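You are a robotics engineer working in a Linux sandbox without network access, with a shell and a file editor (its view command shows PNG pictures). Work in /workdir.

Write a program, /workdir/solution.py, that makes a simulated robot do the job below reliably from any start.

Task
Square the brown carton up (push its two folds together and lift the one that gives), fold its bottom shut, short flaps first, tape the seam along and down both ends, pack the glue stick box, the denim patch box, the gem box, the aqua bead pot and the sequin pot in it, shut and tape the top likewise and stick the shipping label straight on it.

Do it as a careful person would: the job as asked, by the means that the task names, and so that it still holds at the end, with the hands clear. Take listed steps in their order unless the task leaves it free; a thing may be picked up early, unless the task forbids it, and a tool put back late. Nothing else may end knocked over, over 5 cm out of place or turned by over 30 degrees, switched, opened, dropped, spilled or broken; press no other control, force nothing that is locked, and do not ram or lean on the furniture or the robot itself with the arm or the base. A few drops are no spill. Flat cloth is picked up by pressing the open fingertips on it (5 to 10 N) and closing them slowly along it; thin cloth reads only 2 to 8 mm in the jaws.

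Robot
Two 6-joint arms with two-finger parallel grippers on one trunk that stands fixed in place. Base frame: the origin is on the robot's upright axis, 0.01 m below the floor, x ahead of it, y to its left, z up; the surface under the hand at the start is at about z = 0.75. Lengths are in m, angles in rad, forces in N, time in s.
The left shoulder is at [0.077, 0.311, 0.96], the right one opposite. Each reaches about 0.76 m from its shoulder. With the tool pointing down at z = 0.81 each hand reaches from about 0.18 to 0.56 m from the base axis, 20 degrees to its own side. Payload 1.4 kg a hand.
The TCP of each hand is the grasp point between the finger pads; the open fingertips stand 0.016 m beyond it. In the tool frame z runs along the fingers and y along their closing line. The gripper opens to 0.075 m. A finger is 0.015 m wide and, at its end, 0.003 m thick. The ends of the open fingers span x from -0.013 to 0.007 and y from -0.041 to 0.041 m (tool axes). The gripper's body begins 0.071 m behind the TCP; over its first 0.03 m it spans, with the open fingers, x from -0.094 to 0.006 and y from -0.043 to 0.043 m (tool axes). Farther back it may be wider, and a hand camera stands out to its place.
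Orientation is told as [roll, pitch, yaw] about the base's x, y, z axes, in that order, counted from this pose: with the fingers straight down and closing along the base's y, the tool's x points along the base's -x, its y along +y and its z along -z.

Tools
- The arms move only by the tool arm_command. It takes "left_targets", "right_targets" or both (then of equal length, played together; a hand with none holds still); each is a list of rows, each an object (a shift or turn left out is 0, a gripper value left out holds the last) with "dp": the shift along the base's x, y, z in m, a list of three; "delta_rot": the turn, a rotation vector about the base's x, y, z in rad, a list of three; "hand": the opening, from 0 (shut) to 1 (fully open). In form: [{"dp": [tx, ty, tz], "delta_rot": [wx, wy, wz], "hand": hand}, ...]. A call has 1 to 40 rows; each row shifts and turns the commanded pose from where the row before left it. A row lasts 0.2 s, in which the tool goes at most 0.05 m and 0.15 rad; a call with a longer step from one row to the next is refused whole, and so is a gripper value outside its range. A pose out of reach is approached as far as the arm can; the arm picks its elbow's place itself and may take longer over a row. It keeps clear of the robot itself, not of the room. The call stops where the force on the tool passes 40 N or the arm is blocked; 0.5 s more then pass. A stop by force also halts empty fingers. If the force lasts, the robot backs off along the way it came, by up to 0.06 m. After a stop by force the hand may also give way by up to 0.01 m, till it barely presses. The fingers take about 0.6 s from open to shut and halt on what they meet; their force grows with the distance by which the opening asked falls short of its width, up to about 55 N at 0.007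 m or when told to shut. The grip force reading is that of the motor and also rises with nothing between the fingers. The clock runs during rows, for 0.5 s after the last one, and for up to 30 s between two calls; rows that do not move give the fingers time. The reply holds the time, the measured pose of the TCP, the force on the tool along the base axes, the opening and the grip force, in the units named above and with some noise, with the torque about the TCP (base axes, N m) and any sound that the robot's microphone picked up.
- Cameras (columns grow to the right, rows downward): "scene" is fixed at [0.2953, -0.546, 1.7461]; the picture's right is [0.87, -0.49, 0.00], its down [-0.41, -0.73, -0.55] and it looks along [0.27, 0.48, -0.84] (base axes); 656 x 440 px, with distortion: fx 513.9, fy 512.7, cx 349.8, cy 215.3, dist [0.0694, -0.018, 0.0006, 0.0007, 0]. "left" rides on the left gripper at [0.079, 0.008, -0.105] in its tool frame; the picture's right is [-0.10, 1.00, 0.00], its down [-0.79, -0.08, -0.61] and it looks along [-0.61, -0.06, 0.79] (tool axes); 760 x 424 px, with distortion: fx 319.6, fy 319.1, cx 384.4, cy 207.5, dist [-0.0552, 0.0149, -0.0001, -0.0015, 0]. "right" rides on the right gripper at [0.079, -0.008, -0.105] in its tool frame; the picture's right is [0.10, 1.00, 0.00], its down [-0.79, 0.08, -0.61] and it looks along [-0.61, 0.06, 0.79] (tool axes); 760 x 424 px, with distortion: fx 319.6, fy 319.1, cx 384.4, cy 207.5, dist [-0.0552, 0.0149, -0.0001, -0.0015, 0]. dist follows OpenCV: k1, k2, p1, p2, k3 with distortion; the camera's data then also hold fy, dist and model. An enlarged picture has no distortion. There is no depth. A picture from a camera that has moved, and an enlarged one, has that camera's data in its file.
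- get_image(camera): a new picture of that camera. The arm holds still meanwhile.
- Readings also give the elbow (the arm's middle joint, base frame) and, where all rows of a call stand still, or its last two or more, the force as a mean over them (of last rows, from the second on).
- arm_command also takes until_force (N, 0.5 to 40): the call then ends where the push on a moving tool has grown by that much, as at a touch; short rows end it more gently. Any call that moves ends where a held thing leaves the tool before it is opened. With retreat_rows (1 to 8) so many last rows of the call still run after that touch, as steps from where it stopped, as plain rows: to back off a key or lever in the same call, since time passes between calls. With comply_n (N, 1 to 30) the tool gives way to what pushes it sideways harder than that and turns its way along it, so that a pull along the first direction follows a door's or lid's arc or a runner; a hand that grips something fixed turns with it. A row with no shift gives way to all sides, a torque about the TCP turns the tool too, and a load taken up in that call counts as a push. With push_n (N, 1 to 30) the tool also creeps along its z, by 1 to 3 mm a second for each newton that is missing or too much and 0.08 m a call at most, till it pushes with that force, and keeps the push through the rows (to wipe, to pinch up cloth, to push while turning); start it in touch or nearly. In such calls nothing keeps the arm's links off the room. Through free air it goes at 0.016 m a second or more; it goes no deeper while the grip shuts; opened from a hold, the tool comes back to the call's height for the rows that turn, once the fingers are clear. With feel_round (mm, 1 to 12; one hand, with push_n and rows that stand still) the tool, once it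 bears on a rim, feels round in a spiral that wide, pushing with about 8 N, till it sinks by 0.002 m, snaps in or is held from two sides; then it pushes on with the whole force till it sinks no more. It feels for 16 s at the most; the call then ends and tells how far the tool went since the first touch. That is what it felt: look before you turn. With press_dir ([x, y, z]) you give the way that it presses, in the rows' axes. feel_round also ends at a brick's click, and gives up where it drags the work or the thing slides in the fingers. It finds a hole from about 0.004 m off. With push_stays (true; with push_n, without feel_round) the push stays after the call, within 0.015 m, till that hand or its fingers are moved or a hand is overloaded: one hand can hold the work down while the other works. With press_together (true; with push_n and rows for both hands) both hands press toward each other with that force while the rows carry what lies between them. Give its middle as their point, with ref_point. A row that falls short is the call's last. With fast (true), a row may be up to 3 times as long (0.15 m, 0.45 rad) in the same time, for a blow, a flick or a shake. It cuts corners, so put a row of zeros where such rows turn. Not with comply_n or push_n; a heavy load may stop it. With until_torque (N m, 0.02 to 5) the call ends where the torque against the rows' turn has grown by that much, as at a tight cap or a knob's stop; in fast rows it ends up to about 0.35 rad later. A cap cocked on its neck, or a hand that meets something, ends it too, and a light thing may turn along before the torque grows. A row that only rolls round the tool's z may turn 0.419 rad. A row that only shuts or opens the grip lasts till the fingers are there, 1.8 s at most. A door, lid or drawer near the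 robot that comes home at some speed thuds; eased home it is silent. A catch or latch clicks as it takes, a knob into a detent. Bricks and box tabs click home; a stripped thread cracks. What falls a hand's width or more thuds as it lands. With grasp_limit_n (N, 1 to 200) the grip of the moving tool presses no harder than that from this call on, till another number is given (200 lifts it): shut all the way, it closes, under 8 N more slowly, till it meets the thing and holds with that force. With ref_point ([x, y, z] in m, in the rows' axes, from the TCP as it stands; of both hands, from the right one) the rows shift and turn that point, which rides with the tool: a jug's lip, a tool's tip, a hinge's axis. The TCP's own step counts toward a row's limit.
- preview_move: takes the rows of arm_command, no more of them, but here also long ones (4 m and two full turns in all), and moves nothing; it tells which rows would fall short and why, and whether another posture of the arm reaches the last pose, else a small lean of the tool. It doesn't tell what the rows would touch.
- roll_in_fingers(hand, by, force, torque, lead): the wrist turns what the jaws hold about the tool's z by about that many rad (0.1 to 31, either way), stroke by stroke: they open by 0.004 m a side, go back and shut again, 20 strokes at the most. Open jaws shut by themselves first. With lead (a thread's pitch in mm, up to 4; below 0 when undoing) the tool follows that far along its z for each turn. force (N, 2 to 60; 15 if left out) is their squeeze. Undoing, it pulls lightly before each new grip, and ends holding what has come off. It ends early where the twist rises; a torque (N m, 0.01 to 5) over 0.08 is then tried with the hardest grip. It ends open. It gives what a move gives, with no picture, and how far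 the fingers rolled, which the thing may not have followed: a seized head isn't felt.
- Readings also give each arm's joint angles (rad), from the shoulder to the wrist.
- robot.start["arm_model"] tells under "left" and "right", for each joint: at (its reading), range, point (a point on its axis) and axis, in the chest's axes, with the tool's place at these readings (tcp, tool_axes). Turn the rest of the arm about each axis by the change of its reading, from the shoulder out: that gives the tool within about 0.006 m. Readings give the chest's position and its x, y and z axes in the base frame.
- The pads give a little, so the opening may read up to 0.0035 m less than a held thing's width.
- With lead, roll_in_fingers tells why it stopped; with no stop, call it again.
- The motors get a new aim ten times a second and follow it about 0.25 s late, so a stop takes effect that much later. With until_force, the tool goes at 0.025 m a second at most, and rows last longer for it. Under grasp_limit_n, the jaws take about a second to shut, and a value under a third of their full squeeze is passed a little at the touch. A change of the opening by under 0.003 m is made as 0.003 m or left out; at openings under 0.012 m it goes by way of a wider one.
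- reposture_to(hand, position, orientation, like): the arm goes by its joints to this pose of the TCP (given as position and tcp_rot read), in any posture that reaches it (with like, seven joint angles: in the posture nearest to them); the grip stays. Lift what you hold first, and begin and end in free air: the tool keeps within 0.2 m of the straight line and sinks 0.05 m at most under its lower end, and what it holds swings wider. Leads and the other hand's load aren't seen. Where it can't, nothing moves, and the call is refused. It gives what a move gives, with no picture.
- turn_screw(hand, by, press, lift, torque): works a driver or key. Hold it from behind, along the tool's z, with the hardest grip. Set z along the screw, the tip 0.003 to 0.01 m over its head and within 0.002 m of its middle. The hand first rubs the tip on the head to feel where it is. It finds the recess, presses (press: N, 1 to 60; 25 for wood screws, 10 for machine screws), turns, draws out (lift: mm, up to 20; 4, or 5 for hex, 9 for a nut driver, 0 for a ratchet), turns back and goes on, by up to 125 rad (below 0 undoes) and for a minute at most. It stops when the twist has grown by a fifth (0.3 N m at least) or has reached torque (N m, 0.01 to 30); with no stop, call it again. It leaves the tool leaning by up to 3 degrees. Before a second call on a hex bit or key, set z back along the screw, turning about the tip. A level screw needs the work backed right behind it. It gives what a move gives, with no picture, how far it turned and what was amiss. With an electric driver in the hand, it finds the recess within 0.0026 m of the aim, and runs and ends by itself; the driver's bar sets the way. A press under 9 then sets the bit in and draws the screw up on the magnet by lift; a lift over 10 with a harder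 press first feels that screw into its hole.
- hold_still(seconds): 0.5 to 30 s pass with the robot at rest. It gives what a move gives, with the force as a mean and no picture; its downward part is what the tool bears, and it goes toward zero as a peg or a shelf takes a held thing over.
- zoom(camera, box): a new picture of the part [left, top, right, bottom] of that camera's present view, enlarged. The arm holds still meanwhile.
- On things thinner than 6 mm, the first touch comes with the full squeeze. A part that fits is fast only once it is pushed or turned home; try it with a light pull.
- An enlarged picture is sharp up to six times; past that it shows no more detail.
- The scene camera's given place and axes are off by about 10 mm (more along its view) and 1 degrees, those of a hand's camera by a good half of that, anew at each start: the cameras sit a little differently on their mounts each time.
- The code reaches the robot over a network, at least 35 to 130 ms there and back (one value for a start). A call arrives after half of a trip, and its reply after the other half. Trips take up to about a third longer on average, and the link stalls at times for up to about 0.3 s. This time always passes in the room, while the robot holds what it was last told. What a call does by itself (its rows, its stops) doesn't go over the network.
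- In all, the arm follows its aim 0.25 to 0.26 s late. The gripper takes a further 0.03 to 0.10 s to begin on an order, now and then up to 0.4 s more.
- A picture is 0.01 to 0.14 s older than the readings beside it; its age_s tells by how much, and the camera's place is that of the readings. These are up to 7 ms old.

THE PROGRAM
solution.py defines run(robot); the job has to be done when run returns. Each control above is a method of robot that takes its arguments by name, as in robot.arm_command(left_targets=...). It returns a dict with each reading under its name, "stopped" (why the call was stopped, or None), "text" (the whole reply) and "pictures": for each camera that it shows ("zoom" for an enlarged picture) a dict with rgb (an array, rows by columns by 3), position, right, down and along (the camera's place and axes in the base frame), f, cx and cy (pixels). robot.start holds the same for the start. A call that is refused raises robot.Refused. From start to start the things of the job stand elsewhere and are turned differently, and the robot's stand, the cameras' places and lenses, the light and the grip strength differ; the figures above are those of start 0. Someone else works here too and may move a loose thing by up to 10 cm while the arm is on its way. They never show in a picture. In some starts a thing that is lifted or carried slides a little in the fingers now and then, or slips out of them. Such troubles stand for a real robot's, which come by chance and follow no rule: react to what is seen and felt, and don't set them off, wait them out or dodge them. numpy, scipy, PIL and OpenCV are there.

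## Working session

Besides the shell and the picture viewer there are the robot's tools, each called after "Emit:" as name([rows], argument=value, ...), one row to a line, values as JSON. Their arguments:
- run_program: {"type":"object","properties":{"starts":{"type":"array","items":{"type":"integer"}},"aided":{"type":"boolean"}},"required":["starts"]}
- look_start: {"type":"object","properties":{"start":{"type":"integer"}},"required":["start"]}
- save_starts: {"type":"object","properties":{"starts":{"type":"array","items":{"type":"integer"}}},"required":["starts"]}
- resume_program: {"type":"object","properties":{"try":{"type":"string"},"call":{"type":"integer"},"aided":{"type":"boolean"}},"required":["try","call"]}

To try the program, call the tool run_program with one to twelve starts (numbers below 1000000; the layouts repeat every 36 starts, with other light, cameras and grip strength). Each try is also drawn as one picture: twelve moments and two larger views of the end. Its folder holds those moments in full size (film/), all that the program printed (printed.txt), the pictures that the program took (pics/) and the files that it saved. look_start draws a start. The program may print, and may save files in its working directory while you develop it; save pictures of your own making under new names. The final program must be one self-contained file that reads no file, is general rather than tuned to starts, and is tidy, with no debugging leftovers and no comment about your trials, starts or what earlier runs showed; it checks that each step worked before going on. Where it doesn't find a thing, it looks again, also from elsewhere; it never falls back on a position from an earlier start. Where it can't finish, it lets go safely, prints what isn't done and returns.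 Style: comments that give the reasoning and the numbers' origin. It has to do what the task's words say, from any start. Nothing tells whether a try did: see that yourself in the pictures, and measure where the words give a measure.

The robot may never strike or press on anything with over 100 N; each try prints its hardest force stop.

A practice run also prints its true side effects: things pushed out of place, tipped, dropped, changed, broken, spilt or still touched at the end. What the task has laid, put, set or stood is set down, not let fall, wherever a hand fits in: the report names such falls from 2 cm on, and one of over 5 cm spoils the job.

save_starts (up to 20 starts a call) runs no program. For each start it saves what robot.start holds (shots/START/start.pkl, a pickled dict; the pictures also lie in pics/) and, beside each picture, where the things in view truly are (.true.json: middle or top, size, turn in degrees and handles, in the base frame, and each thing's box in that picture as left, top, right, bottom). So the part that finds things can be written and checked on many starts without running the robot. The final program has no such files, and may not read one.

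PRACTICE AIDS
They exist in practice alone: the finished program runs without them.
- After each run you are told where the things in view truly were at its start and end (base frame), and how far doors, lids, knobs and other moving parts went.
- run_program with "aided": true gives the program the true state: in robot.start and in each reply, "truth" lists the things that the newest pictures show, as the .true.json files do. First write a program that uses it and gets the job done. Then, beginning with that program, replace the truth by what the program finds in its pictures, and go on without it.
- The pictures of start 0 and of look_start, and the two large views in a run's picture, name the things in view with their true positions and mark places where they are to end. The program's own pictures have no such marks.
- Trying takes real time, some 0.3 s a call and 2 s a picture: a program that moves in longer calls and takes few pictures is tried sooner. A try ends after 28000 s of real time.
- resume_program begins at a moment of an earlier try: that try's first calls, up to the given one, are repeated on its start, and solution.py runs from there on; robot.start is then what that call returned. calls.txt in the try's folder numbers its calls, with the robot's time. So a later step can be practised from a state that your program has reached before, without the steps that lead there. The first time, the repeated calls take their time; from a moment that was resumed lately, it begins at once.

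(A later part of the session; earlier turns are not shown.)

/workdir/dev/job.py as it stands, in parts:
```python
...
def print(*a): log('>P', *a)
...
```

Emit:
run_program(starts=[1008,1011,1014,1017,1020,1023,1026,1029,1032,1035,1038,1041], aided=false)

```text
start 1008: the program ran to its end; ended at 1920 s after 1018 calls; force stops 0; side effects: none; picture: runs/074_start1008/film.png
truly, at the start (base frame, m): brown carton middle [0.478, -0.066, 0.739], turned -73.0 degrees; glue stick box middle [0.406, 0.19, 0.758], turned 91.0 degrees; brown carton inside top [0.435, -0.079, 0.826], turned -73.0 degrees; denim patch box middle [0.486, 0.192, 0.757], turned 91.0 degrees; gem box middle [0.568, 0.193, 0.759], turned 91.0 degrees; aqua bead pot middle [0.647, 0.149, 0.765], turned 91.0 degrees; sequin pot middle [0.645, 0.239, 0.765], turned 91.0 degrees; shipping label middle [0.696, -0.415, 0.813], turned -90.0 degrees; brown carton front bottom flap middle [0.388, -0.094, 0.739], turned to 0.0 degrees (shut 90.0, open 0.0); brown carton left bottom flap middle [0.381, -0.059, 0.746], turned to 0.0 degrees (shut 90.0, open 0.0); brown carton back bottom flap middle [0.439, -0.256, 0.749], turned to 0.0 degrees (shut 90.0, open 0.0); brown carton left wall middle [0.467, -0.032, 0.746], turned to 2.0 degrees (shut 90.0, open 0.0); brown carton back wall middle [0.528, -0.228, 0.749], turned to 178.0 degrees (shut 90.0, open 0.0); brown carton left top flap middle [0.553, -0.006, 0.746], turned to 0.0 degrees (shut 90.0, open 0.0); brown carton front top flap middle [0.567, -0.038, 0.739], turned to 0.0 degrees (shut 90.0, open 0.0); brown carton back top flap middle [0.618, -0.2, 0.749], turned to 0.0 degrees (shut 90.0, open 0.0)
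truly, at the end (base frame, m): brown carton middle [0.478, -0.066, 0.739], turned -73.0 degrees; glue stick box middle [0.406, 0.19, 0.758], turned 91.0 degrees; brown carton inside top [0.435, -0.079, 0.826], turned -73.0 degrees; denim patch box middle [0.486, 0.192, 0.757], turned 91.0 degrees; gem box middle [0.568, 0.193, 0.759], turned 91.0 degrees; aqua bead pot middle [0.647, 0.149, 0.765], turned 91.0 degrees; sequin pot middle [0.645, 0.239, 0.765], turned 91.0 degrees; shipping label middle [0.696, -0.415, 0.813], turned -90.0 degrees; red tape gun middle [0.478, -0.47, 0.767], turned -10.0 degrees; brown carton right bottom flap middle [0.453, -0.288, 0.742], turned to -0.0 degrees (shut 90.0, open 0.0); brown carton back bottom flap middle [0.439, -0.256, 0.749], turned to 0.0 degrees (shut 90.0, open 0.0); brown carton back wall middle [0.528, -0.228, 0.749], turned to 178.0 degrees (shut 90.0, open 0.0)
truly, parts that move: brown carton front bottom flap turns from 90 (shut) to 0 (open) degrees: 0 at the start, 0 to 0 on the way, 0 at the end; brown carton left bottom flap turns from 90 (shut) to 0 (open) degrees: 0 at the start, 0 to 0 on the way, 0 at the end; brown carton back bottom flap turns from 90 (shut) to 0 (open) degrees: 0 at the start, 0 to 0 on the way, 0 at the end; brown carton left wall turns from 90 (shut) to 0 (open) degrees: 2 at the start, 2 to 2 on the way, 2 at the end; brown carton back wall turns from 90 (shut) to 0 (open) degrees: 178 at the start, 178 to 178 on the way, 178 at the end; brown carton left top flap turns from 90 (shut) to 0 (open) degrees: 0 at the start, 0 to 0 on the way, 0 at the end; brown carton front top flap turns from 90 (shut) to 0 (open) degrees: 0 at the start, 0 to 0 on the way, 0 at the end; brown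 carton back top flap turns from 90 (shut) to 0 (open) degrees: 0 at the start, 0 to 0 on the way, 0 at the end
While finding the things: the label feeder and the board and the aqua bead pot and the sequin pot and the gem box and the denim patch box and the glue stick box can't be seen.
While finding the things: the label feeder and the board and the aqua bead pot and the sequin pot and the gem box and the denim patch box and the glue stick box can't be seen.
While finding the things: the label feeder and the board and the aqua bead pot and the sequin pot and the gem box and the denim patch box and the glue stick box can't be seen.
While finding the things: the label feeder and the board and the aqua bead pot and the sequin pot and the gem box and the denim patch box and the glue stick box can't be seen.
While finding the things: the label feeder and the board and the aqua bead pot and the sequin pot and the gem box and the denim patch box and the glue stick box can't be seen.
While finding the things: the label feeder and the board and the aqua bead pot and the sequin pot and the gem box and the denim patch box and the glue stick box can't be seen.
While finding the things: the label feeder and the board and the aqua bead pot and the sequin pot and the gem box and the denim patch box and the glue stick box can't be seen.
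Not done: finding the things, laying the tape gun ready, squaring the carton up, folding the short bottom flaps, folding the long bottom flaps, taping the bottom, turning the carton over, packing, folding the short top flaps, folding the long top flaps, taping the top, sticking the label on.

start 1011: the program ran to its end; ended at 1966 s after 971 calls; force stops 0; side effects: none; picture: runs/074_start1011/film.png
truly, at the start (base frame, m): brown carton middle [0.378, -0.121, 0.739], turned -98.0 degrees; glue stick box middle [0.629, 0.154, 0.757], turned -100.0 degrees; brown carton inside top [0.334, -0.114, 0.826], turned -98.0 degrees; denim patch box middle [0.55, 0.168, 0.756], turned -100.0 degrees; gem box middle [0.469, 0.183, 0.758], turned -100.0 degrees; aqua bead pot middle [0.4, 0.24, 0.764], turned -100.0 degrees; sequin pot middle [0.385, 0.152, 0.764], turned -100.0 degrees; shipping label middle [0.591, -0.394, 0.813], turned -90.0 degrees; brown carton front bottom flap middle [0.286, -0.107, 0.739], turned to 0.0 degrees (shut 90.0, open 0.0); brown carton left bottom flap middle [0.295, -0.073, 0.746], turned to 0.0 degrees (shut 90.0, open 0.0); brown carton back bottom flap middle [0.261, -0.275, 0.749], turned to 0.0 degrees (shut 90.0, open 0.0); brown carton left wall middle [0.384, -0.086, 0.746], turned to 2.0 degrees (shut 90.0, open 0.0); brown carton back wall middle [0.354, -0.289, 0.749], turned to 178.0 degrees (shut 90.0, open 0.0); brown carton right bottom flap middle [0.26, -0.31, 0.742], turned to -0.0 degrees (shut 90.0, open 0.0); brown carton right wall middle [0.348, -0.324, 0.742], turned to 2.0 degrees (shut 90.0, open 0.0); brown carton front top flap middle [0.471, -0.134, 0.739], turned to 0.0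 degrees (shut 90.0, open 0.0)
truly, at the end (base frame, m): brown carton middle [0.519, -0.011, 0.79], turned -38.0 degrees; shipping label middle [0.465, -0.02, 0.843], turned -127.0 degrees; red tape gun middle [0.394, -0.522, 0.766], turned -3.0 degrees; brown carton back wall middle [0.41, -0.146, 0.79], turned to 88.6 degrees (shut 90.0, open 0.0); brown carton back top flap middle [0.437, -0.112, 0.84], turned to 90.1 degrees (shut 90.0, open 0.0); label feeder middle [0.617, -0.394, 0.775], turned -90.0 degrees
truly, parts that move: brown carton front bottom flap turns from 90 (shut) to 0 (open) degrees: 0 at the start, -2.5 to 90.3 on the way, 90 at the end; brown carton left bottom flap turns from 90 (shut) to 0 (open) degrees: 0 at the start, -3.4 to 136 on the way, 89.7 at the end; brown carton back bottom flap turns from 90 (shut) to 0 (open) degrees: 0 at the start, -8.6 to 90.3 on the way, 90 at the end; brown carton left wall turns from 90 (shut) to 0 (open) degrees: 2 at the start, 2 to 135 on the way, 91.4 at the end; brown carton back wall turns from 90 (shut) to 0 (open) degrees: 178 at the start, 45 to 178 on the way, 88.6 at the end; brown carton right bottom flap turns from 90 (shut) to 0 (open) degrees: -0 at the start, -0 to 146.5 on the way, 89.7 at the end; brown carton right wall turns from 90 (shut) to 0 (open) degrees: 2 at the start, 2 to 135 on the way, 91.4 at the end; brown carton front top flap turns from 90 (shut) to 0 (open) degrees: 0 at the start, -6.4 to 90.3 on the way, 89.7 at the end
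The carton is packed, taped and labelled.

start 1014: the program ran to its end; ended at 2172 s after 1101 calls; force stops 0; side effects: none; picture: runs/074_start1014/film.png
truly, at the start (base frame, m): brown carton middle [0.521, -0.092, 0.747], turned -96.0 degrees; glue stick box middle [0.61, 0.222, 0.766], turned -88.0 degrees; brown carton inside top [0.477, -0.087, 0.834], turned -96.0 degrees; denim patch box middle [0.53, 0.218, 0.765], turned -88.0 degrees; gem box middle [0.448, 0.215, 0.767], turned -88.0 degrees; aqua bead pot middle [0.369, 0.256, 0.773], turned -88.0 degrees; sequin pot middle [0.372, 0.166, 0.773], turned -88.0 degrees; shipping label middle [0.709, -0.388, 0.821], turned -91.0 degrees; brown carton right bottom flap middle [0.41, -0.286, 0.75], turned to -0.0 degrees (shut 90.0, open 0.0); red tape gun middle [0.499, -0.489, 0.775], turned 2.0 degrees; brown carton back bottom flap middle [0.41, -0.251, 0.757], turned to 0.0 degrees (shut 90.0, open 0.0); brown carton right wall middle [0.499, -0.296, 0.75], turned to 2.0 degrees (shut 90.0, open 0.0); brown carton back wall middle [0.503, -0.261, 0.757], turned to 178.0 degrees (shut 90.0, open 0.0); order board middle [0.49, 0.217, 0.75], turned -88.0 degrees; brown carton right top flap middle [0.589, -0.305, 0.75], turned to -0.0 degrees (shut 90.0, open 0.0); brown carton back top flap middle [0.597, -0.271, 0.757], turned to 0.0 degrees (shut 90.0, open 0.0)
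truly, at the end (base frame, m): brown carton middle [0.492, 0.006, 0.798], turned -36.0 degrees; shipping label middle [0.394, -0.083, 0.851], turned -125.0 degrees; red tape gun middle [0.5, -0.488, 0.775], turned 2.0 degrees; brown carton back wall middle [0.392, -0.136, 0.798], turned to 90.9 degrees (shut 90.0, open 0.0); brown carton back top flap middle [0.417, -0.101, 0.849], turned to 90.2 degrees (shut 90.0, open 0.0); order board middle [0.491, 0.216, 0.75], turned -88.0 degrees
truly, parts that move: brown carton right bottom flap turns from 90 (shut) to 0 (open) degrees: -0 at the start, -0.9 to 155.8 on the way, 89.7 at the end; brown carton back bottom flap turns from 90 (shut) to 0 (open) degrees: 0 at the start, -10.8 to 90.4 on the way, 90 at the end; brown carton right wall turns from 90 (shut) to 0 (open) degrees: 2 at the start, 2 to 90.4 on the way, 89.1 at the end; brown carton back wall turns from 90 (shut) to 0 (open) degrees: 178 at the start, 45.8 to 178 on the way, 90.9 at the end; brown carton right top flap turns from 90 (shut) to 0 (open) degrees: -0 at the start, -54.3 to 133 on the way, 89.9 at the end; brown carton back top flap turns from 90 (shut) to 0 (open) degrees: 0 at the start, -1.8 to 90.3 on the way, 90.2 at the end; brown carton left bottom flap turns from 90 (shut) to 0 (open) degrees: 0 at the start, -3.5 to 158.1 on the way, 89.7 at the end; brown carton front bottom flap turns from 90 (shut) to 0 (open) degrees: 0 at the start, -1.1 to 90.4 on the way, 90 at the end
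While packing: not all things are in the carton.
The carton is packed, taped and labelled.

start 1017: the program ran to its end; ended at 2330 s after 1126 calls; force stops 0; side effects: none; picture: runs/074_start1017/film.png
truly, at the start (base frame, m): brown carton middle [0.42, 0.048, 0.74], turned -110.0 degrees; glue stick box middle [0.445, 0.298, 0.758], turned 94.0 degrees; brown carton inside top [0.379, 0.063, 0.827], turned -110.0 degrees; denim patch box middle [0.525, 0.303, 0.757], turned 94.0 degrees; gem box middle [0.607, 0.308, 0.759], turned 94.0 degrees; aqua bead pot middle [0.688, 0.268, 0.765], turned 94.0 degrees; sequin pot middle [0.682, 0.358, 0.765], turned 94.0 degrees; shipping label middle [0.556, -0.303, 0.813], turned -103.0 degrees; brown carton back bottom flap middle [0.273, -0.079, 0.75], turned to 0.0 degrees (shut 90.0, open 0.0); brown carton right bottom flap middle [0.265, -0.113, 0.743], turned to -0.0 degrees (shut 90.0, open 0.0); brown carton back wall middle [0.361, -0.111, 0.75], turned to 178.0 degrees (shut 90.0, open 0.0); brown carton right wall middle [0.349, -0.145, 0.743], turned to 2.0 degrees (shut 90.0, open 0.0); brown carton front bottom flap middle [0.332, 0.08, 0.74], turned to 0.0 degrees (shut 90.0, open 0.0); brown carton left bottom flap middle [0.348, 0.112, 0.747], turned to 0.0 degrees (shut 90.0, open 0.0); brown carton left wall middle [0.433, 0.081, 0.747], turned to 2.0 degrees (shut 90.0, open 0.0); brown carton back top flap middle [0.449, -0.144, 0.75], turned to 0.0 degrees (shut 90.0, open 0.0)
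truly, at the end (base frame, m): brown carton middle [0.344, 0.041, 0.791], turned 94.0 degrees; shipping label middle [0.388, 0.013, 0.843], turned 4.0 degrees; red tape gun middle [0.32, -0.371, 0.767], turned -7.0 degrees; brown carton right wall middle [0.421, 0.169, 0.791], turned to 90.1 degrees (shut 90.0, open 0.0); brown carton right top flap middle [0.424, 0.126, 0.837], turned to 89.8 degrees (shut 90.0, open 0.0); label feeder middle [0.582, -0.309, 0.776], turned -103.0 degrees; yellow backdrop cloth middle [0.529, -0.687, 0.765], its own corners [[0.477, -0.577, 0.739], [0.536, -0.644, 0.739], [0.584, -0.747, 0.767], [0.574, -0.638, 0.755]], 18% lying open; order board middle [0.565, 0.305, 0.742], turned 94.0 degrees
truly, parts that move: brown carton back bottom flap turns from 90 (shut) to 0 (open) degrees: 0 at the start, -8.5 to 90.3 on the way, 90 at the end; brown carton right bottom flap turns from 90 (shut) to 0 (open) degrees: -0 at the start, -2.7 to 135 on the way, 89.7 at the end; brown carton back wall turns from 90 (shut) to 0 (open) degrees: 178 at the start, 47 to 178 on the way, 89.9 at the end; brown carton right wall turns from 90 (shut) to 0 (open) degrees: 2 at the start, 2 to 133 on the way, 90.1 at the end; brown carton front bottom flap turns from 90 (shut) to 0 (open) degrees: 0 at the start, -2.2 to 90.3 on the way, 90 at the end; brown carton left bottom flap turns from 90 (shut) to 0 (open) degrees: 0 at the start, -1 to 149.4 on the way, 89.7 at the end; brown carton left wall turns from 90 (shut) to 0 (open) degrees: 2 at the start, 2 to 133 on the way, 90.1 at the end; brown carton back top flap turns from 90 (shut) to 0 (open) degrees: 0 at the start, -6.4 to 90.3 on the way, 89.6 at the end
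The carton is packed, taped and labelled.

start 1020: the program ran to its end; ended at 1876 s after 925 calls; force stops 0; side effects: none; picture: runs/074_start1020/film.png
truly, at the start (base frame, m): brown carton middle [0.424, -0.03, 0.739], turned -83.0 degrees; glue stick box middle [0.563, 0.27, 0.757], turned -80.0 degrees; brown carton inside top [0.38, -0.036, 0.826], turned -83.0 degrees; denim patch box middle [0.484, 0.256, 0.756], turned -80.0 degrees; gem box middle [0.403, 0.241, 0.758], turned -80.0 degrees; aqua bead pot middle [0.319, 0.271, 0.764], turned -80.0 degrees; sequin pot middle [0.335, 0.183, 0.764], turned -80.0 degrees; shipping label middle [0.633, -0.336, 0.812], turned -83.0 degrees; red tape gun middle [0.421, -0.441, 0.766], turned 10.0 degrees; brown carton right bottom flap middle [0.362, -0.245, 0.742], turned to -0.0 degrees (shut 90.0, open 0.0); brown carton back bottom flap middle [0.353, -0.211, 0.749], turned to 0.0 degrees (shut 90.0, open 0.0); brown carton right wall middle [0.451, -0.233, 0.742], turned to 2.0 degrees (shut 90.0, open 0.0); brown carton back wall middle [0.446, -0.198, 0.749], turned to 178.0 degrees (shut 90.0, open 0.0); denim shorts middle [0.534, 0.485, 0.771], its own corners (two of the hem, then the upper outer ends) [[0.528, 0.439, 0.739], [0.657, 0.461, 0.739], [0.645, 0.565, 0.743], [0.495, 0.575, 0.739]], the middle of its top edge [0.607, 0.513, 0.739], 18% lying open; order board middle [0.445, 0.249, 0.741], turned -80.0 degrees; brown carton right top flap middle [0.54, -0.222, 0.742], turned to -0.0 degrees (shut 90.0, open 0.0)
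truly, at the end (base frame, m): brown carton middle [0.501, 0.014, 0.79], turned -36.0 degrees; shipping label middle [0.449, 0.001, 0.842], turned -126.0 degrees; red tape gun middle [0.42, -0.439, 0.766], turned 10.0 degrees; denim shorts middle [0.534, 0.485, 0.771], its own corners (two of the hem, then the upper outer ends) [[0.528, 0.439, 0.739], [0.657, 0.461, 0.739], [0.645, 0.565, 0.743], [0.495, 0.575, 0.739]], the middle of its top edge [0.607, 0.513, 0.739], 18% lying open; order board middle [0.445, 0.249, 0.741], turned -80.0 degrees; brown carton back wall middle [0.397, -0.126, 0.79], turned to 89.4 degrees (shut 90.0, open 0.0); brown carton back top flap middle [0.423, -0.091, 0.84], turned to 90.1 degrees (shut 90.0, open 0.0)
truly, parts that move: brown carton right bottom flap turns from 90 (shut) to 0 (open) degrees: -0 at the start, -0.6 to 146.2 on the way, 89.7 at the end; brown carton back bottom flap turns from 90 (shut) to 0 (open) degrees: 0 at the start, -6.2 to 90.3 on the way, 90 at the end; brown carton right wall turns from 90 (shut) to 0 (open) degrees: 2 at the start, 2 to 135 on the way, 90.6 at the end; brown carton back wall turns from 90 (shut) to 0 (open) degrees: 178 at the start, 45 to 178 on the way, 89.4 at the end; brown carton right top flap turns from 90 (shut) to 0 (open) degrees: -0 at the start, -53.2 to 134.2 on the way, 89.8 at the end; brown carton left bottom flap turns from 90 (shut) to 0 (open) degrees: 0 at the start, -0.2 to 151.4 on the way, 89.7 at the end; brown carton left wall turns from 90 (shut) to 0 (open) degrees: 2 at the start, 2 to 135 on the way, 90.6 at the end; brown carton front bottom flap turns from 90 (shut) to 0 (open) degrees: 0 at the start, -3 to 90.4 on the way, 90 at the end
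The carton is packed, taped and labelled.

start 1023: the program ran to its end; ended at 3052 s after 1464 calls; force stops 0; side effects: none; picture: runs/074_start1023/film.png
truly, at the start (base frame, m): brown carton middle [0.377, 0.097, 0.739], turned -86.0 degrees; glue stick box middle [0.472, 0.344, 0.757], turned -88.0 degrees; brown carton inside top [0.332, 0.093, 0.826], turned -86.0 degrees; denim patch box middle [0.392, 0.34, 0.756], turned -88.0 degrees; gem box middle [0.31, 0.337, 0.758], turned -88.0 degrees; aqua bead pot middle [0.23, 0.379, 0.764], turned -88.0 degrees; sequin pot middle [0.234, 0.289, 0.764], turned -88.0 degrees; shipping label middle [0.6, -0.207, 0.812], turned -87.0 degrees; brown carton front bottom flap middle [0.283, 0.09, 0.739], turned to 0.0 degrees (shut 90.0, open 0.0); brown carton back bottom flap middle [0.296, -0.08, 0.749], turned to 0.0 degrees (shut 90.0, open 0.0); brown carton left bottom flap middle [0.284, 0.125, 0.746], turned to 0.0 degrees (shut 90.0, open 0.0); order board middle [0.352, 0.339, 0.741], turned -88.0 degrees; brown carton right bottom flap middle [0.303, -0.115, 0.742], turned to -0.0 degrees (shut 90.0, open 0.0); brown carton back wall middle [0.39, -0.073, 0.749], turned to 178.0 degrees (shut 90.0, open 0.0); brown carton left wall middle [0.374, 0.132, 0.746], turned to 2.0 degrees (shut 90.0, open 0.0); brown carton right wall middle [0.392, -0.108, 0.742], turned to 2.0 degrees (shut 90.0, open 0.0)
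truly, at the end (base frame, m): brown carton middle [0.417, -0.085, 0.79], turned 152.0 degrees; shipping label middle [0.449, 0.046, 0.843], turned -119.0 degrees; order board middle [0.352, 0.339, 0.741], turned -88.0 degrees; red tape gun middle [0.376, -0.338, 0.766], turned -4.0 degrees; denim shorts middle [0.508, 0.593, 0.771], its own corners (two of the hem, then the upper outer ends) [[0.5, 0.547, 0.739], [0.629, 0.565, 0.739], [0.62, 0.669, 0.743], [0.471, 0.684, 0.739]], the middle of its top edge [0.581, 0.619, 0.739], 18% lying open
truly, parts that move: brown carton front bottom flap turns from 90 (shut) to 0 (open) degrees: 0 at the start, -3.5 to 90.3 on the way, 90 at the end; brown carton back bottom flap turns from 90 (shut) to 0 (open) degrees: 0 at the start, -5.2 to 90.3 on the way, 90 at the end; brown carton left bottom flap turns from 90 (shut) to 0 (open) degrees: 0 at the start, 0 to 130.5 on the way, 89.7 at the end; brown carton right bottom flap turns from 90 (shut) to 0 (open) degrees: -0 at the start, -0 to 142.6 on the way, 89.7 at the end; brown carton back wall turns from 90 (shut) to 0 (open) degrees: 178 at the start, 45 to 178 on the way, 89.4 at the end; brown carton left wall turns from 90 (shut) to 0 (open) degrees: 2 at the start, 2 to 135 on the way, 90.6 at the end; brown carton right wall turns from 90 (shut) to 0 (open) degrees: 2 at the start, 2 to 135 on the way, 90.6 at the end; brown carton left top flap turns from 90 (shut) to 0 (open) degrees: 0 at the start, -53.3 to 141.3 on the way, 89.9 at the end
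While taping the bottom: the tape does not hold the seam shut.
While folding the short top flaps: the carton can't be brought to where the hands reach it.
While folding the short top flaps: the carton can't be brought to where the hands reach it.
The carton is packed, taped and labelled.

start 1026: the program ran to its end; ended at 2067 s after 1018 calls; force stops 0; side effects: none; picture: runs/074_start1026/film.png
truly, at the start (base frame, m): brown carton middle [0.465, -0.026, 0.751], turned -97.0 degrees; glue stick box middle [0.618, 0.223, 0.769], turned -101.0 degrees; brown carton inside top [0.42, -0.02, 0.838], turned -97.0 degrees; denim patch box middle [0.54, 0.238, 0.768], turned -101.0 degrees; gem box middle [0.46, 0.254, 0.77], turned -101.0 degrees; aqua bead pot middle [0.392, 0.314, 0.776], turned -101.0 degrees; sequin pot middle [0.374, 0.225, 0.776], turned -101.0 degrees; shipping label middle [0.723, -0.356, 0.824], turned -90.0 degrees; brown carton front bottom flap middle [0.372, -0.014, 0.751], turned to 0.0 degrees (shut 90.0, open 0.0); brown carton left bottom flap middle [0.38, 0.021, 0.758], turned to 0.0 degrees (shut 90.0, open 0.0); brown carton back bottom flap middle [0.35, -0.182, 0.761], turned to 0.0 degrees (shut 90.0, open 0.0); brown carton left wall middle [0.469, 0.009, 0.758], turned to 2.0 degrees (shut 90.0, open 0.0); brown carton back wall middle [0.443, -0.194, 0.761], turned to 178.0 degrees (shut 90.0, open 0.0); brown carton left top flap middle [0.558, -0.002, 0.758], turned to 0.0 degrees (shut 90.0, open 0.0); brown carton front top flap middle [0.558, -0.038, 0.751], turned to 0.0 degrees (shut 90.0, open 0.0); brown carton back top flap middle [0.536, -0.206, 0.761], turned to 0.0 degrees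 (shut 90.0, open 0.0)
truly, at the end (base frame, m): brown carton middle [0.413, -0.124, 0.802], turned 149.0 degrees; shipping label middle [0.411, -0.07, 0.854], turned -120.0 degrees; red tape gun middle [0.499, -0.432, 0.778], turned 17.0 degrees; order board middle [0.501, 0.246, 0.753], turned -101.0 degrees; brown carton front top flap middle [0.435, -0.087, 0.852], turned to 90.2 degrees (shut 90.0, open 0.0)
truly, parts that move: brown carton front bottom flap turns from 90 (shut) to 0 (open) degrees: 0 at the start, -2 to 90.4 on the way, 90 at the end; brown carton left bottom flap turns from 90 (shut) to 0 (open) degrees: 0 at the start, -0.3 to 153.5 on the way, 89.7 at the end; brown carton back bottom flap turns from 90 (shut) to 0 (open) degrees: 0 at the start, -9 to 90.5 on the way, 90 at the end; brown carton left wall turns from 90 (shut) to 0 (open) degrees: 2 at the start, 2 to 135 on the way, 91.1 at the end; brown carton back wall turns from 90 (shut) to 0 (open) degrees: 178 at the start, 45 to 178 on the way, 88.9 at the end; brown carton left top flap turns from 90 (shut) to 0 (open) degrees: 0 at the start, -52.3 to 134.7 on the way, 89.9 at the end; brown carton front top flap turns from 90 (shut) to 0 (open) degrees: 0 at the start, -0.1 to 90.3 on the way, 90.2 at the end; brown carton back top flap turns from 90 (shut) to 0 (open) degrees: 0 at the start, -7.2 to 90.3 on the way, 89.7 at the end
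The carton is packed, taped and labelled.

start 1029: the program ran to its end; ended at 1802 s after 876 calls; force stops 0; side effects: none; picture: runs/074_start1029/film.png
truly, at the start (base frame, m): brown carton middle [0.425, -0.105, 0.747], turned -98.0 degrees; glue stick box middle [0.588, 0.16, 0.766], turned -88.0 degrees; brown carton inside top [0.381, -0.098, 0.834], turned -98.0 degrees; denim patch box middle [0.508, 0.157, 0.765], turned -88.0 degrees; gem box middle [0.426, 0.154, 0.767], turned -88.0 degrees; aqua bead pot middle [0.347, 0.196, 0.773], turned -88.0 degrees; sequin pot middle [0.35, 0.106, 0.773], turned -88.0 degrees; shipping label middle [0.637, -0.413, 0.821], turned -87.0 degrees; brown carton back bottom flap middle [0.307, -0.259, 0.757], turned to 0.0 degrees (shut 90.0, open 0.0); brown carton front bottom flap middle [0.332, -0.091, 0.747], turned to 0.0 degrees (shut 90.0, open 0.0); brown carton left bottom flap middle [0.341, -0.057, 0.754], turned to 0.0 degrees (shut 90.0, open 0.0); brown carton right bottom flap middle [0.306, -0.294, 0.75], turned to -0.0 degrees (shut 90.0, open 0.0); brown carton back wall middle [0.4, -0.273, 0.757], turned to 178.0 degrees (shut 90.0, open 0.0); brown carton left wall middle [0.43, -0.07, 0.754], turned to 2.0 degrees (shut 90.0, open 0.0); brown carton right wall middle [0.394, -0.308, 0.75], turned to 2.0 degrees (shut 90.0, open 0.0); brown carton back top flap middle [0.492, -0.287, 0.757], turned to 0.0 degrees (shut 90.0, open 0.0)
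truly, at the end (base frame, m): brown carton middle [0.511, -0.065, 0.798], turned -44.0 degrees; shipping label middle [0.397, -0.139, 0.851], turned -135.0 degrees; red tape gun middle [0.406, -0.509, 0.775], turned -17.0 degrees; brown carton back wall middle [0.389, -0.188, 0.798], turned to 89.6 degrees (shut 90.0, open 0.0); brown carton back top flap middle [0.419, -0.157, 0.849], turned to 90.2 degrees (shut 90.0, open 0.0); brown carton right top flap middle [0.506, -0.181, 0.845], turned to 89.9 degrees (shut 90.0, open 0.0); brown carton right wall middle [0.537, -0.212, 0.798], turned to 90.4 degrees (shut 90.0, open 0.0); brown carton back bottom flap middle [0.419, -0.157, 0.747], turned to 90.0 degrees (shut 90.0, open 0.0); brown carton left top flap middle [0.393, -0.071, 0.845], turned to 89.9 degrees (shut 90.0, open 0.0)
truly, parts that move: brown carton back bottom flap turns from 90 (shut) to 0 (open) degrees: 0 at the start, -8.1 to 90.4 on the way, 90 at the end; brown carton front bottom flap turns from 90 (shut) to 0 (open) degrees: 0 at the start, -4.5 to 90.4 on the way, 90 at the end; brown carton left bottom flap turns from 90 (shut) to 0 (open) degrees: 0 at the start, -2.7 to 154.3 on the way, 89.7 at the end; brown carton right bottom flap turns from 90 (shut) to 0 (open) degrees: -0 at the start, -0.3 to 149.8 on the way, 89.7 at the end; brown carton back wall turns from 90 (shut) to 0 (open) degrees: 178 at the start, 46 to 178 on the way, 89.6 at the end; brown carton left wall turns from 90 (shut) to 0 (open) degrees: 2 at the start, 2 to 134 on the way, 90.4 at the end; brown carton right wall turns from 90 (shut) to 0 (open) degrees: 2 at the start, 2 to 134 on the way, 90.4 at the end; brown carton back top flap turns from 90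 (shut) to 0 (open) degrees: 0 at the start, -1.1 to 90.3 on the way, 90.2 at the end
The carton is packed, taped and labelled.

start 1032: the program ran to its end; ended at 2411 s after 1235 calls; force stops 0; side effects: none; picture: runs/074_start1032/film.png
truly, at the start (base frame, m): brown carton middle [0.485, 0.009, 0.737], turned -106.0 degrees; glue stick box middle [0.389, 0.277, 0.755], turned 83.0 degrees; brown carton inside top [0.442, 0.021, 0.824], turned -106.0 degrees; denim patch box middle [0.468, 0.267, 0.754], turned 83.0 degrees; gem box middle [0.549, 0.257, 0.756], turned 83.0 degrees; aqua bead pot middle [0.621, 0.203, 0.762], turned 83.0 degrees; sequin pot middle [0.632, 0.292, 0.762], turned 83.0 degrees; shipping label middle [0.694, -0.367, 0.81], turned -90.0 degrees; brown carton back bottom flap middle [0.349, -0.129, 0.747], turned to 0.0 degrees (shut 90.0, open 0.0); brown carton right bottom flap middle [0.344, -0.164, 0.74], turned to -0.0 degrees (shut 90.0, open 0.0); order board middle [0.508, 0.262, 0.739], turned 83.0 degrees; brown carton front bottom flap middle [0.395, 0.035, 0.737], turned to 0.0 degrees (shut 90.0, open 0.0); brown carton left bottom flap middle [0.408, 0.067, 0.744], turned to 0.0 degrees (shut 90.0, open 0.0); brown carton back wall middle [0.44, -0.154, 0.747], turned to 178.0 degrees (shut 90.0, open 0.0); brown carton right wall middle [0.43, -0.188, 0.74], turned to 2.0 degrees (shut 90.0, open 0.0); brown carton left wall middle [0.495, 0.043, 0.744], turned to 2.0 degrees (shut 90.0, open 0.0)
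truly, at the end (base frame, m): brown carton middle [0.403, -0.131, 0.788], turned 146.0 degrees; shipping label middle [0.449, -0.004, 0.84], turned -125.0 degrees; red tape gun middle [0.461, -0.488, 0.764], turned -6.0 degrees; order board middle [0.512, 0.261, 0.739], turned 83.0 degrees; brown carton front top flap middle [0.427, -0.095, 0.838], turned to 90.1 degrees (shut 90.0, open 0.0)
truly, parts that move: brown carton back bottom flap turns from 90 (shut) to 0 (open) degrees: 0 at the start, -8.8 to 90.3 on the way, 90 at the end; brown carton right bottom flap turns from 90 (shut) to 0 (open) degrees: -0 at the start, -4.1 to 135 on the way, 89.7 at the end; brown carton front bottom flap turns from 90 (shut) to 0 (open) degrees: 0 at the start, -1.7 to 90.3 on the way, 90 at the end; brown carton left bottom flap turns from 90 (shut) to 0 (open) degrees: 0 at the start, -0.8 to 147.8 on the way, 89.7 at the end; brown carton back wall turns from 90 (shut) to 0 (open) degrees: 178 at the start, 45 to 178 on the way, 90.5 at the end; brown carton right wall turns from 90 (shut) to 0 (open) degrees: 2 at the start, 2 to 135 on the way, 89.5 at the end; brown carton left wall turns from 90 (shut) to 0 (open) degrees: 2 at the start, 2 to 135 on the way, 89.5 at the end; brown carton back top flap turns from 90 (shut) to 0 (open) degrees: 0 at the start, -8.6 to 90.3 on the way, 89.9 at the end
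While packing: the carton can't be brought to where the hands reach it.
While packing: a move was cut short (stopped in row 4 (left hand): the held thing left the tool; the commanded pose is now the measured one).
While folding the short top flaps: the carton has got to where it is hard to reach.
The carton is packed, taped and labelled.

start 1035: the program ran to its end; ended at 2004 s after 959 calls; force stops 0; side effects: none; picture: runs/074_start1035/film.png
truly, at the start (base frame, m): brown carton middle [0.391, -0.045, 0.738], turned -91.0 degrees; glue stick box middle [0.276, 0.196, 0.756], turned 92.0 degrees; brown carton inside top [0.346, -0.044, 0.824], turned -91.0 degrees; denim patch box middle [0.356, 0.199, 0.755], turned 92.0 degrees; gem box middle [0.438, 0.201, 0.757], turned 92.0 degrees; aqua bead pot middle [0.517, 0.159, 0.763], turned 92.0 degrees; sequin pot middle [0.514, 0.249, 0.763], turned 92.0 degrees; shipping label middle [0.586, -0.395, 0.811], turned -91.0 degrees; brown carton back bottom flap middle [0.292, -0.212, 0.747], turned to 0.0 degrees (shut 90.0, open 0.0); brown carton back wall middle [0.386, -0.215, 0.747], turned to 178.0 degrees (shut 90.0, open 0.0); brown carton right bottom flap middle [0.295, -0.248, 0.741], turned to -0.0 degrees (shut 90.0, open 0.0); brown carton front bottom flap middle [0.297, -0.043, 0.738], turned to 0.0 degrees (shut 90.0, open 0.0); brown carton left bottom flap middle [0.302, -0.008, 0.745], turned to 0.0 degrees (shut 90.0, open 0.0); brown carton right wall middle [0.385, -0.25, 0.741], turned to 2.0 degrees (shut 90.0, open 0.0); brown carton left wall middle [0.391, -0.01, 0.745], turned to 2.0 degrees (shut 90.0, open 0.0); brown carton back top flap middle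 [0.48, -0.217, 0.747], turned to 0.0 degrees (shut 90.0, open 0.0)
truly, at the end (base frame, m): brown carton middle [0.521, -0.007, 0.788], turned -53.0 degrees; shipping label middle [0.466, -0.003, 0.841], turned -143.0 degrees; red tape gun middle [0.366, -0.461, 0.765], turned -1.0 degrees; denim shorts middle [0.573, 0.449, 0.769], its own corners (two of the hem, then the upper outer ends) [[0.561, 0.404, 0.737], [0.691, 0.41, 0.737], [0.692, 0.514, 0.741], [0.545, 0.543, 0.738]], the middle of its top edge [0.649, 0.468, 0.737], 18% lying open; order board middle [0.396, 0.2, 0.74], turned 92.0 degrees; label feeder middle [0.612, -0.396, 0.773], turned -91.0 degrees; brown carton back wall middle [0.382, -0.11, 0.788], turned to 90.0 degrees (shut 90.0, open 0.0); brown carton back top flap middle [0.416, -0.085, 0.839], turned to 90.1 degrees (shut 90.0, open 0.0); brown carton right top flap middle [0.498, -0.122, 0.835], turned to 90.0 degrees (shut 90.0, open 0.0); brown carton right wall middle [0.524, -0.156, 0.788], turned to 90.0 degrees (shut 90.0, open 0.0)
truly, parts that move: brown carton back bottom flap turns from 90 (shut) to 0 (open) degrees: 0 at the start, -9.7 to 90.3 on the way, 90 at the end; brown carton back wall turns from 90 (shut) to 0 (open) degrees: 178 at the start, 45.8 to 178 on the way, 90 at the end; brown carton right bottom flap turns from 90 (shut) to 0 (open) degrees: -0 at the start, -0.6 to 139.4 on the way, 89.7 at the end; brown carton front bottom flap turns from 90 (shut) to 0 (open) degrees: 0 at the start, -2.4 to 90.3 on the way, 90 at the end; brown carton left bottom flap turns from 90 (shut) to 0 (open) degrees: 0 at the start, 0 to 135.8 on the way, 89.7 at the end; brown carton right wall turns from 90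 (shut) to 0 (open) degrees: 2 at the start, 2 to 134.2 on the way, 90 at the end; brown carton left wall turns from 90 (shut) to 0 (open) degrees: 2 at the start, 2 to 134.2 on the way, 90 at the end; brown carton back top flap turns from 90 (shut) to 0 (open) degrees: 0 at the start, -1.4 to 90.3 on the way, 90.1 at the end
The carton is packed, taped and labelled.

start 1038: the program ran to its end; ended at 2174 s after 1058 calls; force stops 0; side effects: none; picture: runs/074_start1038/film.png
truly, at the start (base frame, m): brown carton middle [0.351, -0.066, 0.74], turned -59.0 degrees; glue stick box middle [0.5, 0.222, 0.758], turned -91.0 degrees; brown carton inside top [0.313, -0.089, 0.827], turned -59.0 degrees; denim patch box middle [0.42, 0.223, 0.757], turned -91.0 degrees; gem box middle [0.338, 0.223, 0.759], turned -91.0 degrees; aqua bead pot middle [0.26, 0.269, 0.765], turned -91.0 degrees; sequin pot middle [0.26, 0.179, 0.765], turned -91.0 degrees; shipping label middle [0.551, -0.37, 0.813], turned -102.0 degrees; brown carton left bottom flap middle [0.256, -0.082, 0.747], turned to 0.0 degrees (shut 90.0, open 0.0); brown carton front bottom flap middle [0.271, -0.114, 0.74], turned to 0.0 degrees (shut 90.0, open 0.0); brown carton left wall middle [0.333, -0.036, 0.747], turned to 2.0 degrees (shut 90.0, open 0.0); brown carton back bottom flap middle [0.358, -0.26, 0.75], turned to 0.0 degrees (shut 90.0, open 0.0); brown carton back wall middle [0.438, -0.212, 0.75], turned to 178.0 degrees (shut 90.0, open 0.0); brown carton left top flap middle [0.411, 0.01, 0.747], turned to 0.0 degrees (shut 90.0, open 0.0); brown carton front top flap middle [0.432, -0.018, 0.74], turned to 0.0 degrees (shut 90.0, open 0.0); brown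 carton right bottom flap middle [0.379, -0.288, 0.743], turned to -0.0 degrees (shut 90.0, open 0.0)
truly, at the end (base frame, m): brown carton middle [0.556, -0.02, 0.791], turned -93.0 degrees; shipping label middle [0.51, -0.048, 0.843], turned -3.0 degrees; red tape gun middle [0.336, -0.449, 0.767], turned -6.0 degrees; order board middle [0.38, 0.223, 0.742], turned -90.0 degrees; label feeder middle [0.576, -0.375, 0.776], turned -102.0 degrees; denim shorts middle [0.593, 0.457, 0.772], its own corners (two of the hem, then the upper outer ends) [[0.578, 0.413, 0.74], [0.708, 0.411, 0.739], [0.716, 0.515, 0.744], [0.571, 0.553, 0.74]], the middle of its top edge [0.67, 0.471, 0.74], 18% lying open; brown carton right wall middle [0.462, -0.138, 0.791], turned to 89.3 degrees (shut 90.0, open 0.0)
truly, parts that move: brown carton left bottom flap turns from 90 (shut) to 0 (open) degrees: 0 at the start, 0 to 152.8 on the way, 89.7 at the end; brown carton front bottom flap turns from 90 (shut) to 0 (open) degrees: 0 at the start, -1.7 to 90.4 on the way, 90 at the end; brown carton left wall turns from 90 (shut) to 0 (open) degrees: 2 at the start, 2 to 135 on the way, 89.3 at the end; brown carton back bottom flap turns from 90 (shut) to 0 (open) degrees: 0 at the start, -1.3 to 90.3 on the way, 90 at the end; brown carton back wall turns from 90 (shut) to 0 (open) degrees: 178 at the start, 45 to 178 on the way, 90.7 at the end; brown carton left top flap turns from 90 (shut) to 0 (open) degrees: 0 at the start, -52.9 to 141.3 on the way, 89.8 at the end; brown carton front top flap turns from 90 (shut) to 0 (open) degrees: 0 at the start, -4.7 to 90.3 on the way, 89.9 at the end; brown carton right bottom flap turns from 90 (shut) to 0 (open) degrees: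 -0 at the start, -1.4 to 147.7 on the way, 89.7 at the end
The carton is packed, taped and labelled.

start 1041: the program ran to its end; ended at 2316 s after 1175 calls; force stops 0; side effects: none; picture: runs/074_start1041/film.png
truly, at the start (base frame, m): brown carton middle [0.394, 0.004, 0.733], turned -79.0 degrees; glue stick box middle [0.688, 0.282, 0.752], turned -88.0 degrees; brown carton inside top [0.35, -0.004, 0.82], turned -79.0 degrees; denim patch box middle [0.608, 0.279, 0.751], turned -88.0 degrees; gem box middle [0.526, 0.276, 0.753], turned -88.0 degrees; aqua bead pot middle [0.446, 0.318, 0.759], turned -88.0 degrees; sequin pot middle [0.45, 0.228, 0.759], turned -88.0 degrees; shipping label middle [0.651, -0.318, 0.807], turned -75.0 degrees; brown carton back bottom flap middle [0.334, -0.18, 0.743], turned to 0.0 degrees (shut 90.0, open 0.0); brown carton front bottom flap middle [0.302, -0.014, 0.733], turned to 0.0 degrees (shut 90.0, open 0.0); brown carton left bottom flap middle [0.299, 0.022, 0.74], turned to 0.0 degrees (shut 90.0, open 0.0); brown carton back wall middle [0.426, -0.163, 0.743], turned to 178.0 degrees (shut 90.0, open 0.0); brown carton right bottom flap middle [0.345, -0.214, 0.736], turned to -0.0 degrees (shut 90.0, open 0.0); brown carton left wall middle [0.387, 0.039, 0.74], turned to 2.0 degrees (shut 90.0, open 0.0); brown carton right wall middle [0.433, -0.197, 0.736], turned to 2.0 degrees (shut 90.0, open 0.0); brown carton back top flap middle [0.518, -0.145, 0.743], turned to 0.0 degrees (shut 90.0, open 0.0)
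truly, at the end (base frame, m): brown carton middle [0.511, 0.022, 0.784], turned -35.0 degrees; shipping label middle [0.464, 0.005, 0.837], turned -125.0 degrees; red tape gun middle [0.429, -0.447, 0.761], turned 11.0 degrees; denim shorts middle [0.578, 0.497, 0.765], its own corners (two of the hem, then the upper outer ends) [[0.57, 0.451, 0.733], [0.7, 0.467, 0.733], [0.693, 0.571, 0.737], [0.543, 0.589, 0.734]], the middle of its top edge [0.653, 0.522, 0.733], 18% lying open; brown carton back wall middle [0.413, -0.121, 0.784], turned to 90.7 degrees (shut 90.0, open 0.0); order board middle [0.567, 0.277, 0.736], turned -88.0 degrees; brown carton back top flap middle [0.438, -0.086, 0.835], turned to 90.1 degrees (shut 90.0, open 0.0)
truly, parts that move: brown carton back bottom flap turns from 90 (shut) to 0 (open) degrees: 0 at the start, -5.9 to 90.3 on the way, 90 at the end; brown carton front bottom flap turns from 90 (shut) to 0 (open) degrees: 0 at the start, -1.9 to 90.3 on the way, 90 at the end; brown carton left bottom flap turns from 90 (shut) to 0 (open) degrees: 0 at the start, -4.4 to 143.8 on the way, 89.7 at the end; brown carton back wall turns from 90 (shut) to 0 (open) degrees: 178 at the start, 45.4 to 178 on the way, 90.7 at the end; brown carton right bottom flap turns from 90 (shut) to 0 (open) degrees: -0 at the start, -0 to 148.5 on the way, 89.7 at the end; brown carton left wall turns from 90 (shut) to 0 (open) degrees: 2 at the start, 2 to 134.6 on the way, 89.3 at the end; brown carton right wall turns from 90 (shut) to 0 (open) degrees: 2 at the start, 2 to 134.6 on the way, 89.3 at the end; brown carton back top flap turns from 90 (shut) to 0 (open) degrees: 0 at the start, -0.8 to 90.3 on the way, 90.1 at the end
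The carton is packed, taped and labelled.
```

```bash
cd /workdir && cp solution.py dev/final_074.py && ls runs/074_start1008/pics | head -8 && python3 - <<'E'
import cv2,glob,os,numpy as np
fs=sorted(glob.glob('/workdir/runs/074_start1008/pics/*.png'),key=lambda f:int(os.path.basename(f).split('_')[0]))
fs=[f for f in fs if not os.path.basename(f).startswith('000')]
ims=[cv2.resize(cv2.imread(f),(380,212),interpolation=cv2.INTER_AREA) for f in fs[2:14:1]][:9]
cv2.imwrite('/workdir/dev/m.png',np.vstack([np.hstack(ims[i:i+3]) for i in (0,3,6)]))
E
dev/J "LAST=0; SUBST=False" 0; grep -n 'TRIES' dev/*.py | grep -v final_ | head
```

```text
000_left.json
000_left.png
000_right.json
000_right.png
000_scene.json
000_scene.png
010_left.json
010_left.png
dev/k95_main.py:64:TRIES = 7
dev/k95_main.py:110:    for again in range(TRIES):
```

View /workdir/dev/m.png

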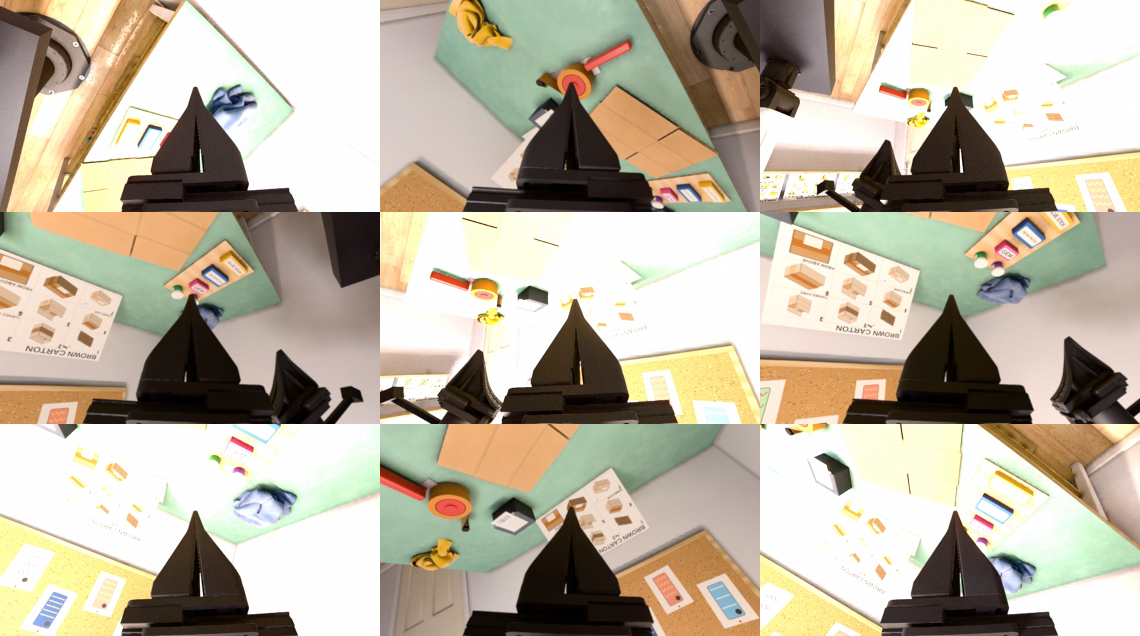

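```bash
cd /workdir && cat > /tmp/b.py <<'E'
import cv2,glob,os,numpy as np
seen={}
for d in sorted(glob.glob('/workdir/runs/0[5-7]*_start*')):
    s=int(d.split('start')[1])
    fs=sorted(glob.glob(d+'/pics/*.png'),key=lambda f:int(os.path.basename(f).split('_')[0]))
    if s in seen or len(fs)<31 or not os.path.basename(fs[3]).startswith('010'): continue
    r=[]
    for k in ('left','right'):
        ims=[cv2.imread(f)[:200:4,::4] for f in fs[3:17] if k in f]
        r.append(np.mean([(im[...,1]>245).mean() for im in ims])); r.append(np.median(np.array(ims)[...,1]))
    seen[s]=r
print(len(seen))
for i,k in ((0,'left'),(2,'right')):
    print(k,[(s,s%36,round(float(r[i]),2),int(r[i+1])) for s,r in sorted(seen.items(),key=lambda x:-x[1][i+1])[:10]],[int(r[i+1]) for s,r in sorted(seen.items(),key=lambda x:x[1][i+1])[:4]])
d='/workdir/runs/074_start1008/pics/'
fs=sorted(glob.glob(d+'*left.png'),key=lambda f:int(os.path.basename(f).split('_')[0]))
print([int(np.median(cv2.imread(f)[:200,:,1])) for f in fs[::10]])
cv2.imwrite('/workdir/dev/m.png',np.hstack([cv2.resize(cv2.imread(d+f'000_{k}.png'),(380,212),interpolation=cv2.INTER_AREA) for k in ('left','right','scene')]))
E
python3 /tmp/b.py; cat runs/074_start1008/pics/010_left.json | tr -d ' \n' | cut -c1-500
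```

```text
68
left [(1008, 0, 0.74, 254), (101, 29, 0.22, 208), (28, 28, 0.05, 193), (69, 33, 0.06, 189), (119, 11, 0.05, 188), (56, 20, 0.07, 186), (106, 34, 0.06, 185), (71, 35, 0.13, 183), (1035, 27, 0.07, 183), (1026, 18, 0.05, 181)] [120, 126, 132, 140]
right [(1026, 18, 0.09, 187), (4, 4, 0.03, 180), (60, 24, 0.05, 179), (49, 13, 0.06, 178), (119, 11, 0.04, 176), (131, 23, 0.02, 176), (1008, 0, 0.02, 175), (45, 9, 0.07, 174), (103, 31, 0.01, 173), (23, 23, 0.01, 170)] [124, 128, 132, 134]
[253, 255, 128, 254, 255, 255, 254, 254, 253, 255, 254, 253, 253, 254, 255, 131, 255, 255, 255]
{"position":[0.1909,0.5299,1.1366],"right":[0.3802,0.8441,0.3781],"down":[0.2533,-0.4882,0.8352],"along":[0.8896,-0.2218,-0.3995],"f":319.6,"cx":384.4,"cy":207.5,"fy":319.1,"dist":[-0.0552,0.0149,-0.0001,-0.0015,0],"model":"radial","age_s":0.108}
```

View /workdir/dev/m.png

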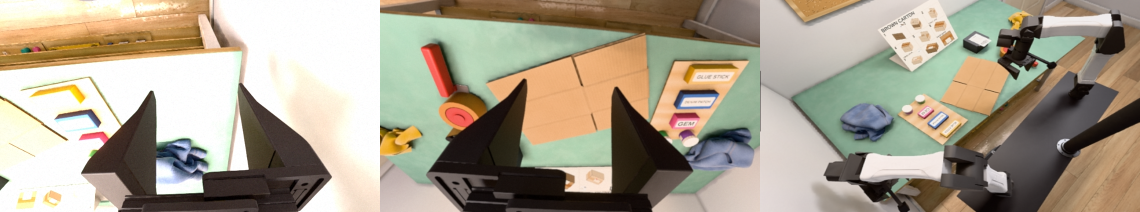

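Emit:
save_starts(starts=[2016,2017,2018,2019,2020,2021,2022,2023,2024,2025,2026,2027,2028,2029,2030,2031,2032,2033,2034,2035])

```text
shots/2016: start.pkl, pics/000_scene.true.json, pics/000_right.true.json, pics/000_left.true.json
shots/2017: start.pkl, pics/000_scene.true.json, pics/000_right.true.json, pics/000_left.true.json
shots/2018: start.pkl, pics/000_scene.true.json, pics/000_right.true.json, pics/000_left.true.json
shots/2019: start.pkl, pics/000_scene.true.json, pics/000_right.true.json, pics/000_left.true.json
shots/2020: start.pkl, pics/000_scene.true.json, pics/000_right.true.json, pics/000_left.true.json
shots/2021: start.pkl, pics/000_scene.true.json, pics/000_right.true.json, pics/000_left.true.json
shots/2022: start.pkl, pics/000_scene.true.json, pics/000_right.true.json, pics/000_left.true.json
shots/2023: start.pkl, pics/000_scene.true.json, pics/000_right.true.json, pics/000_left.true.json
shots/2024: start.pkl, pics/000_scene.true.json, pics/000_right.true.json, pics/000_left.true.json
shots/2025: start.pkl, pics/000_scene.true.json, pics/000_right.true.json, pics/000_left.true.json
shots/2026: start.pkl, pics/000_scene.true.json, pics/000_right.true.json, pics/000_left.true.json
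shots/2027: start.pkl, pics/000_scene.true.json, pics/000_right.true.json, pics/000_left.true.json
shots/2028: start.pkl, pics/000_scene.true.json, pics/000_right.true.json, pics/000_left.true.json
shots/2029: start.pkl, pics/000_scene.true.json, pics/000_right.true.json, pics/000_left.true.json
shots/2030: start.pkl, pics/000_scene.true.json, pics/000_right.true.json, pics/000_left.true.json
shots/2031: start.pkl, pics/000_scene.true.json, pics/000_right.true.json, pics/000_left.true.json
shots/2032: start.pkl, pics/000_scene.true.json, pics/000_right.true.json, pics/000_left.true.json
shots/2033: start.pkl, pics/000_scene.true.json, pics/000_right.true.json, pics/000_left.true.json
shots/2034: start.pkl, pics/000_scene.true.json, pics/000_right.true.json, pics/000_left.true.json
shots/2035: start.pkl, pics/000_scene.true.json, pics/000_right.true.json, pics/000_left.true.json
```

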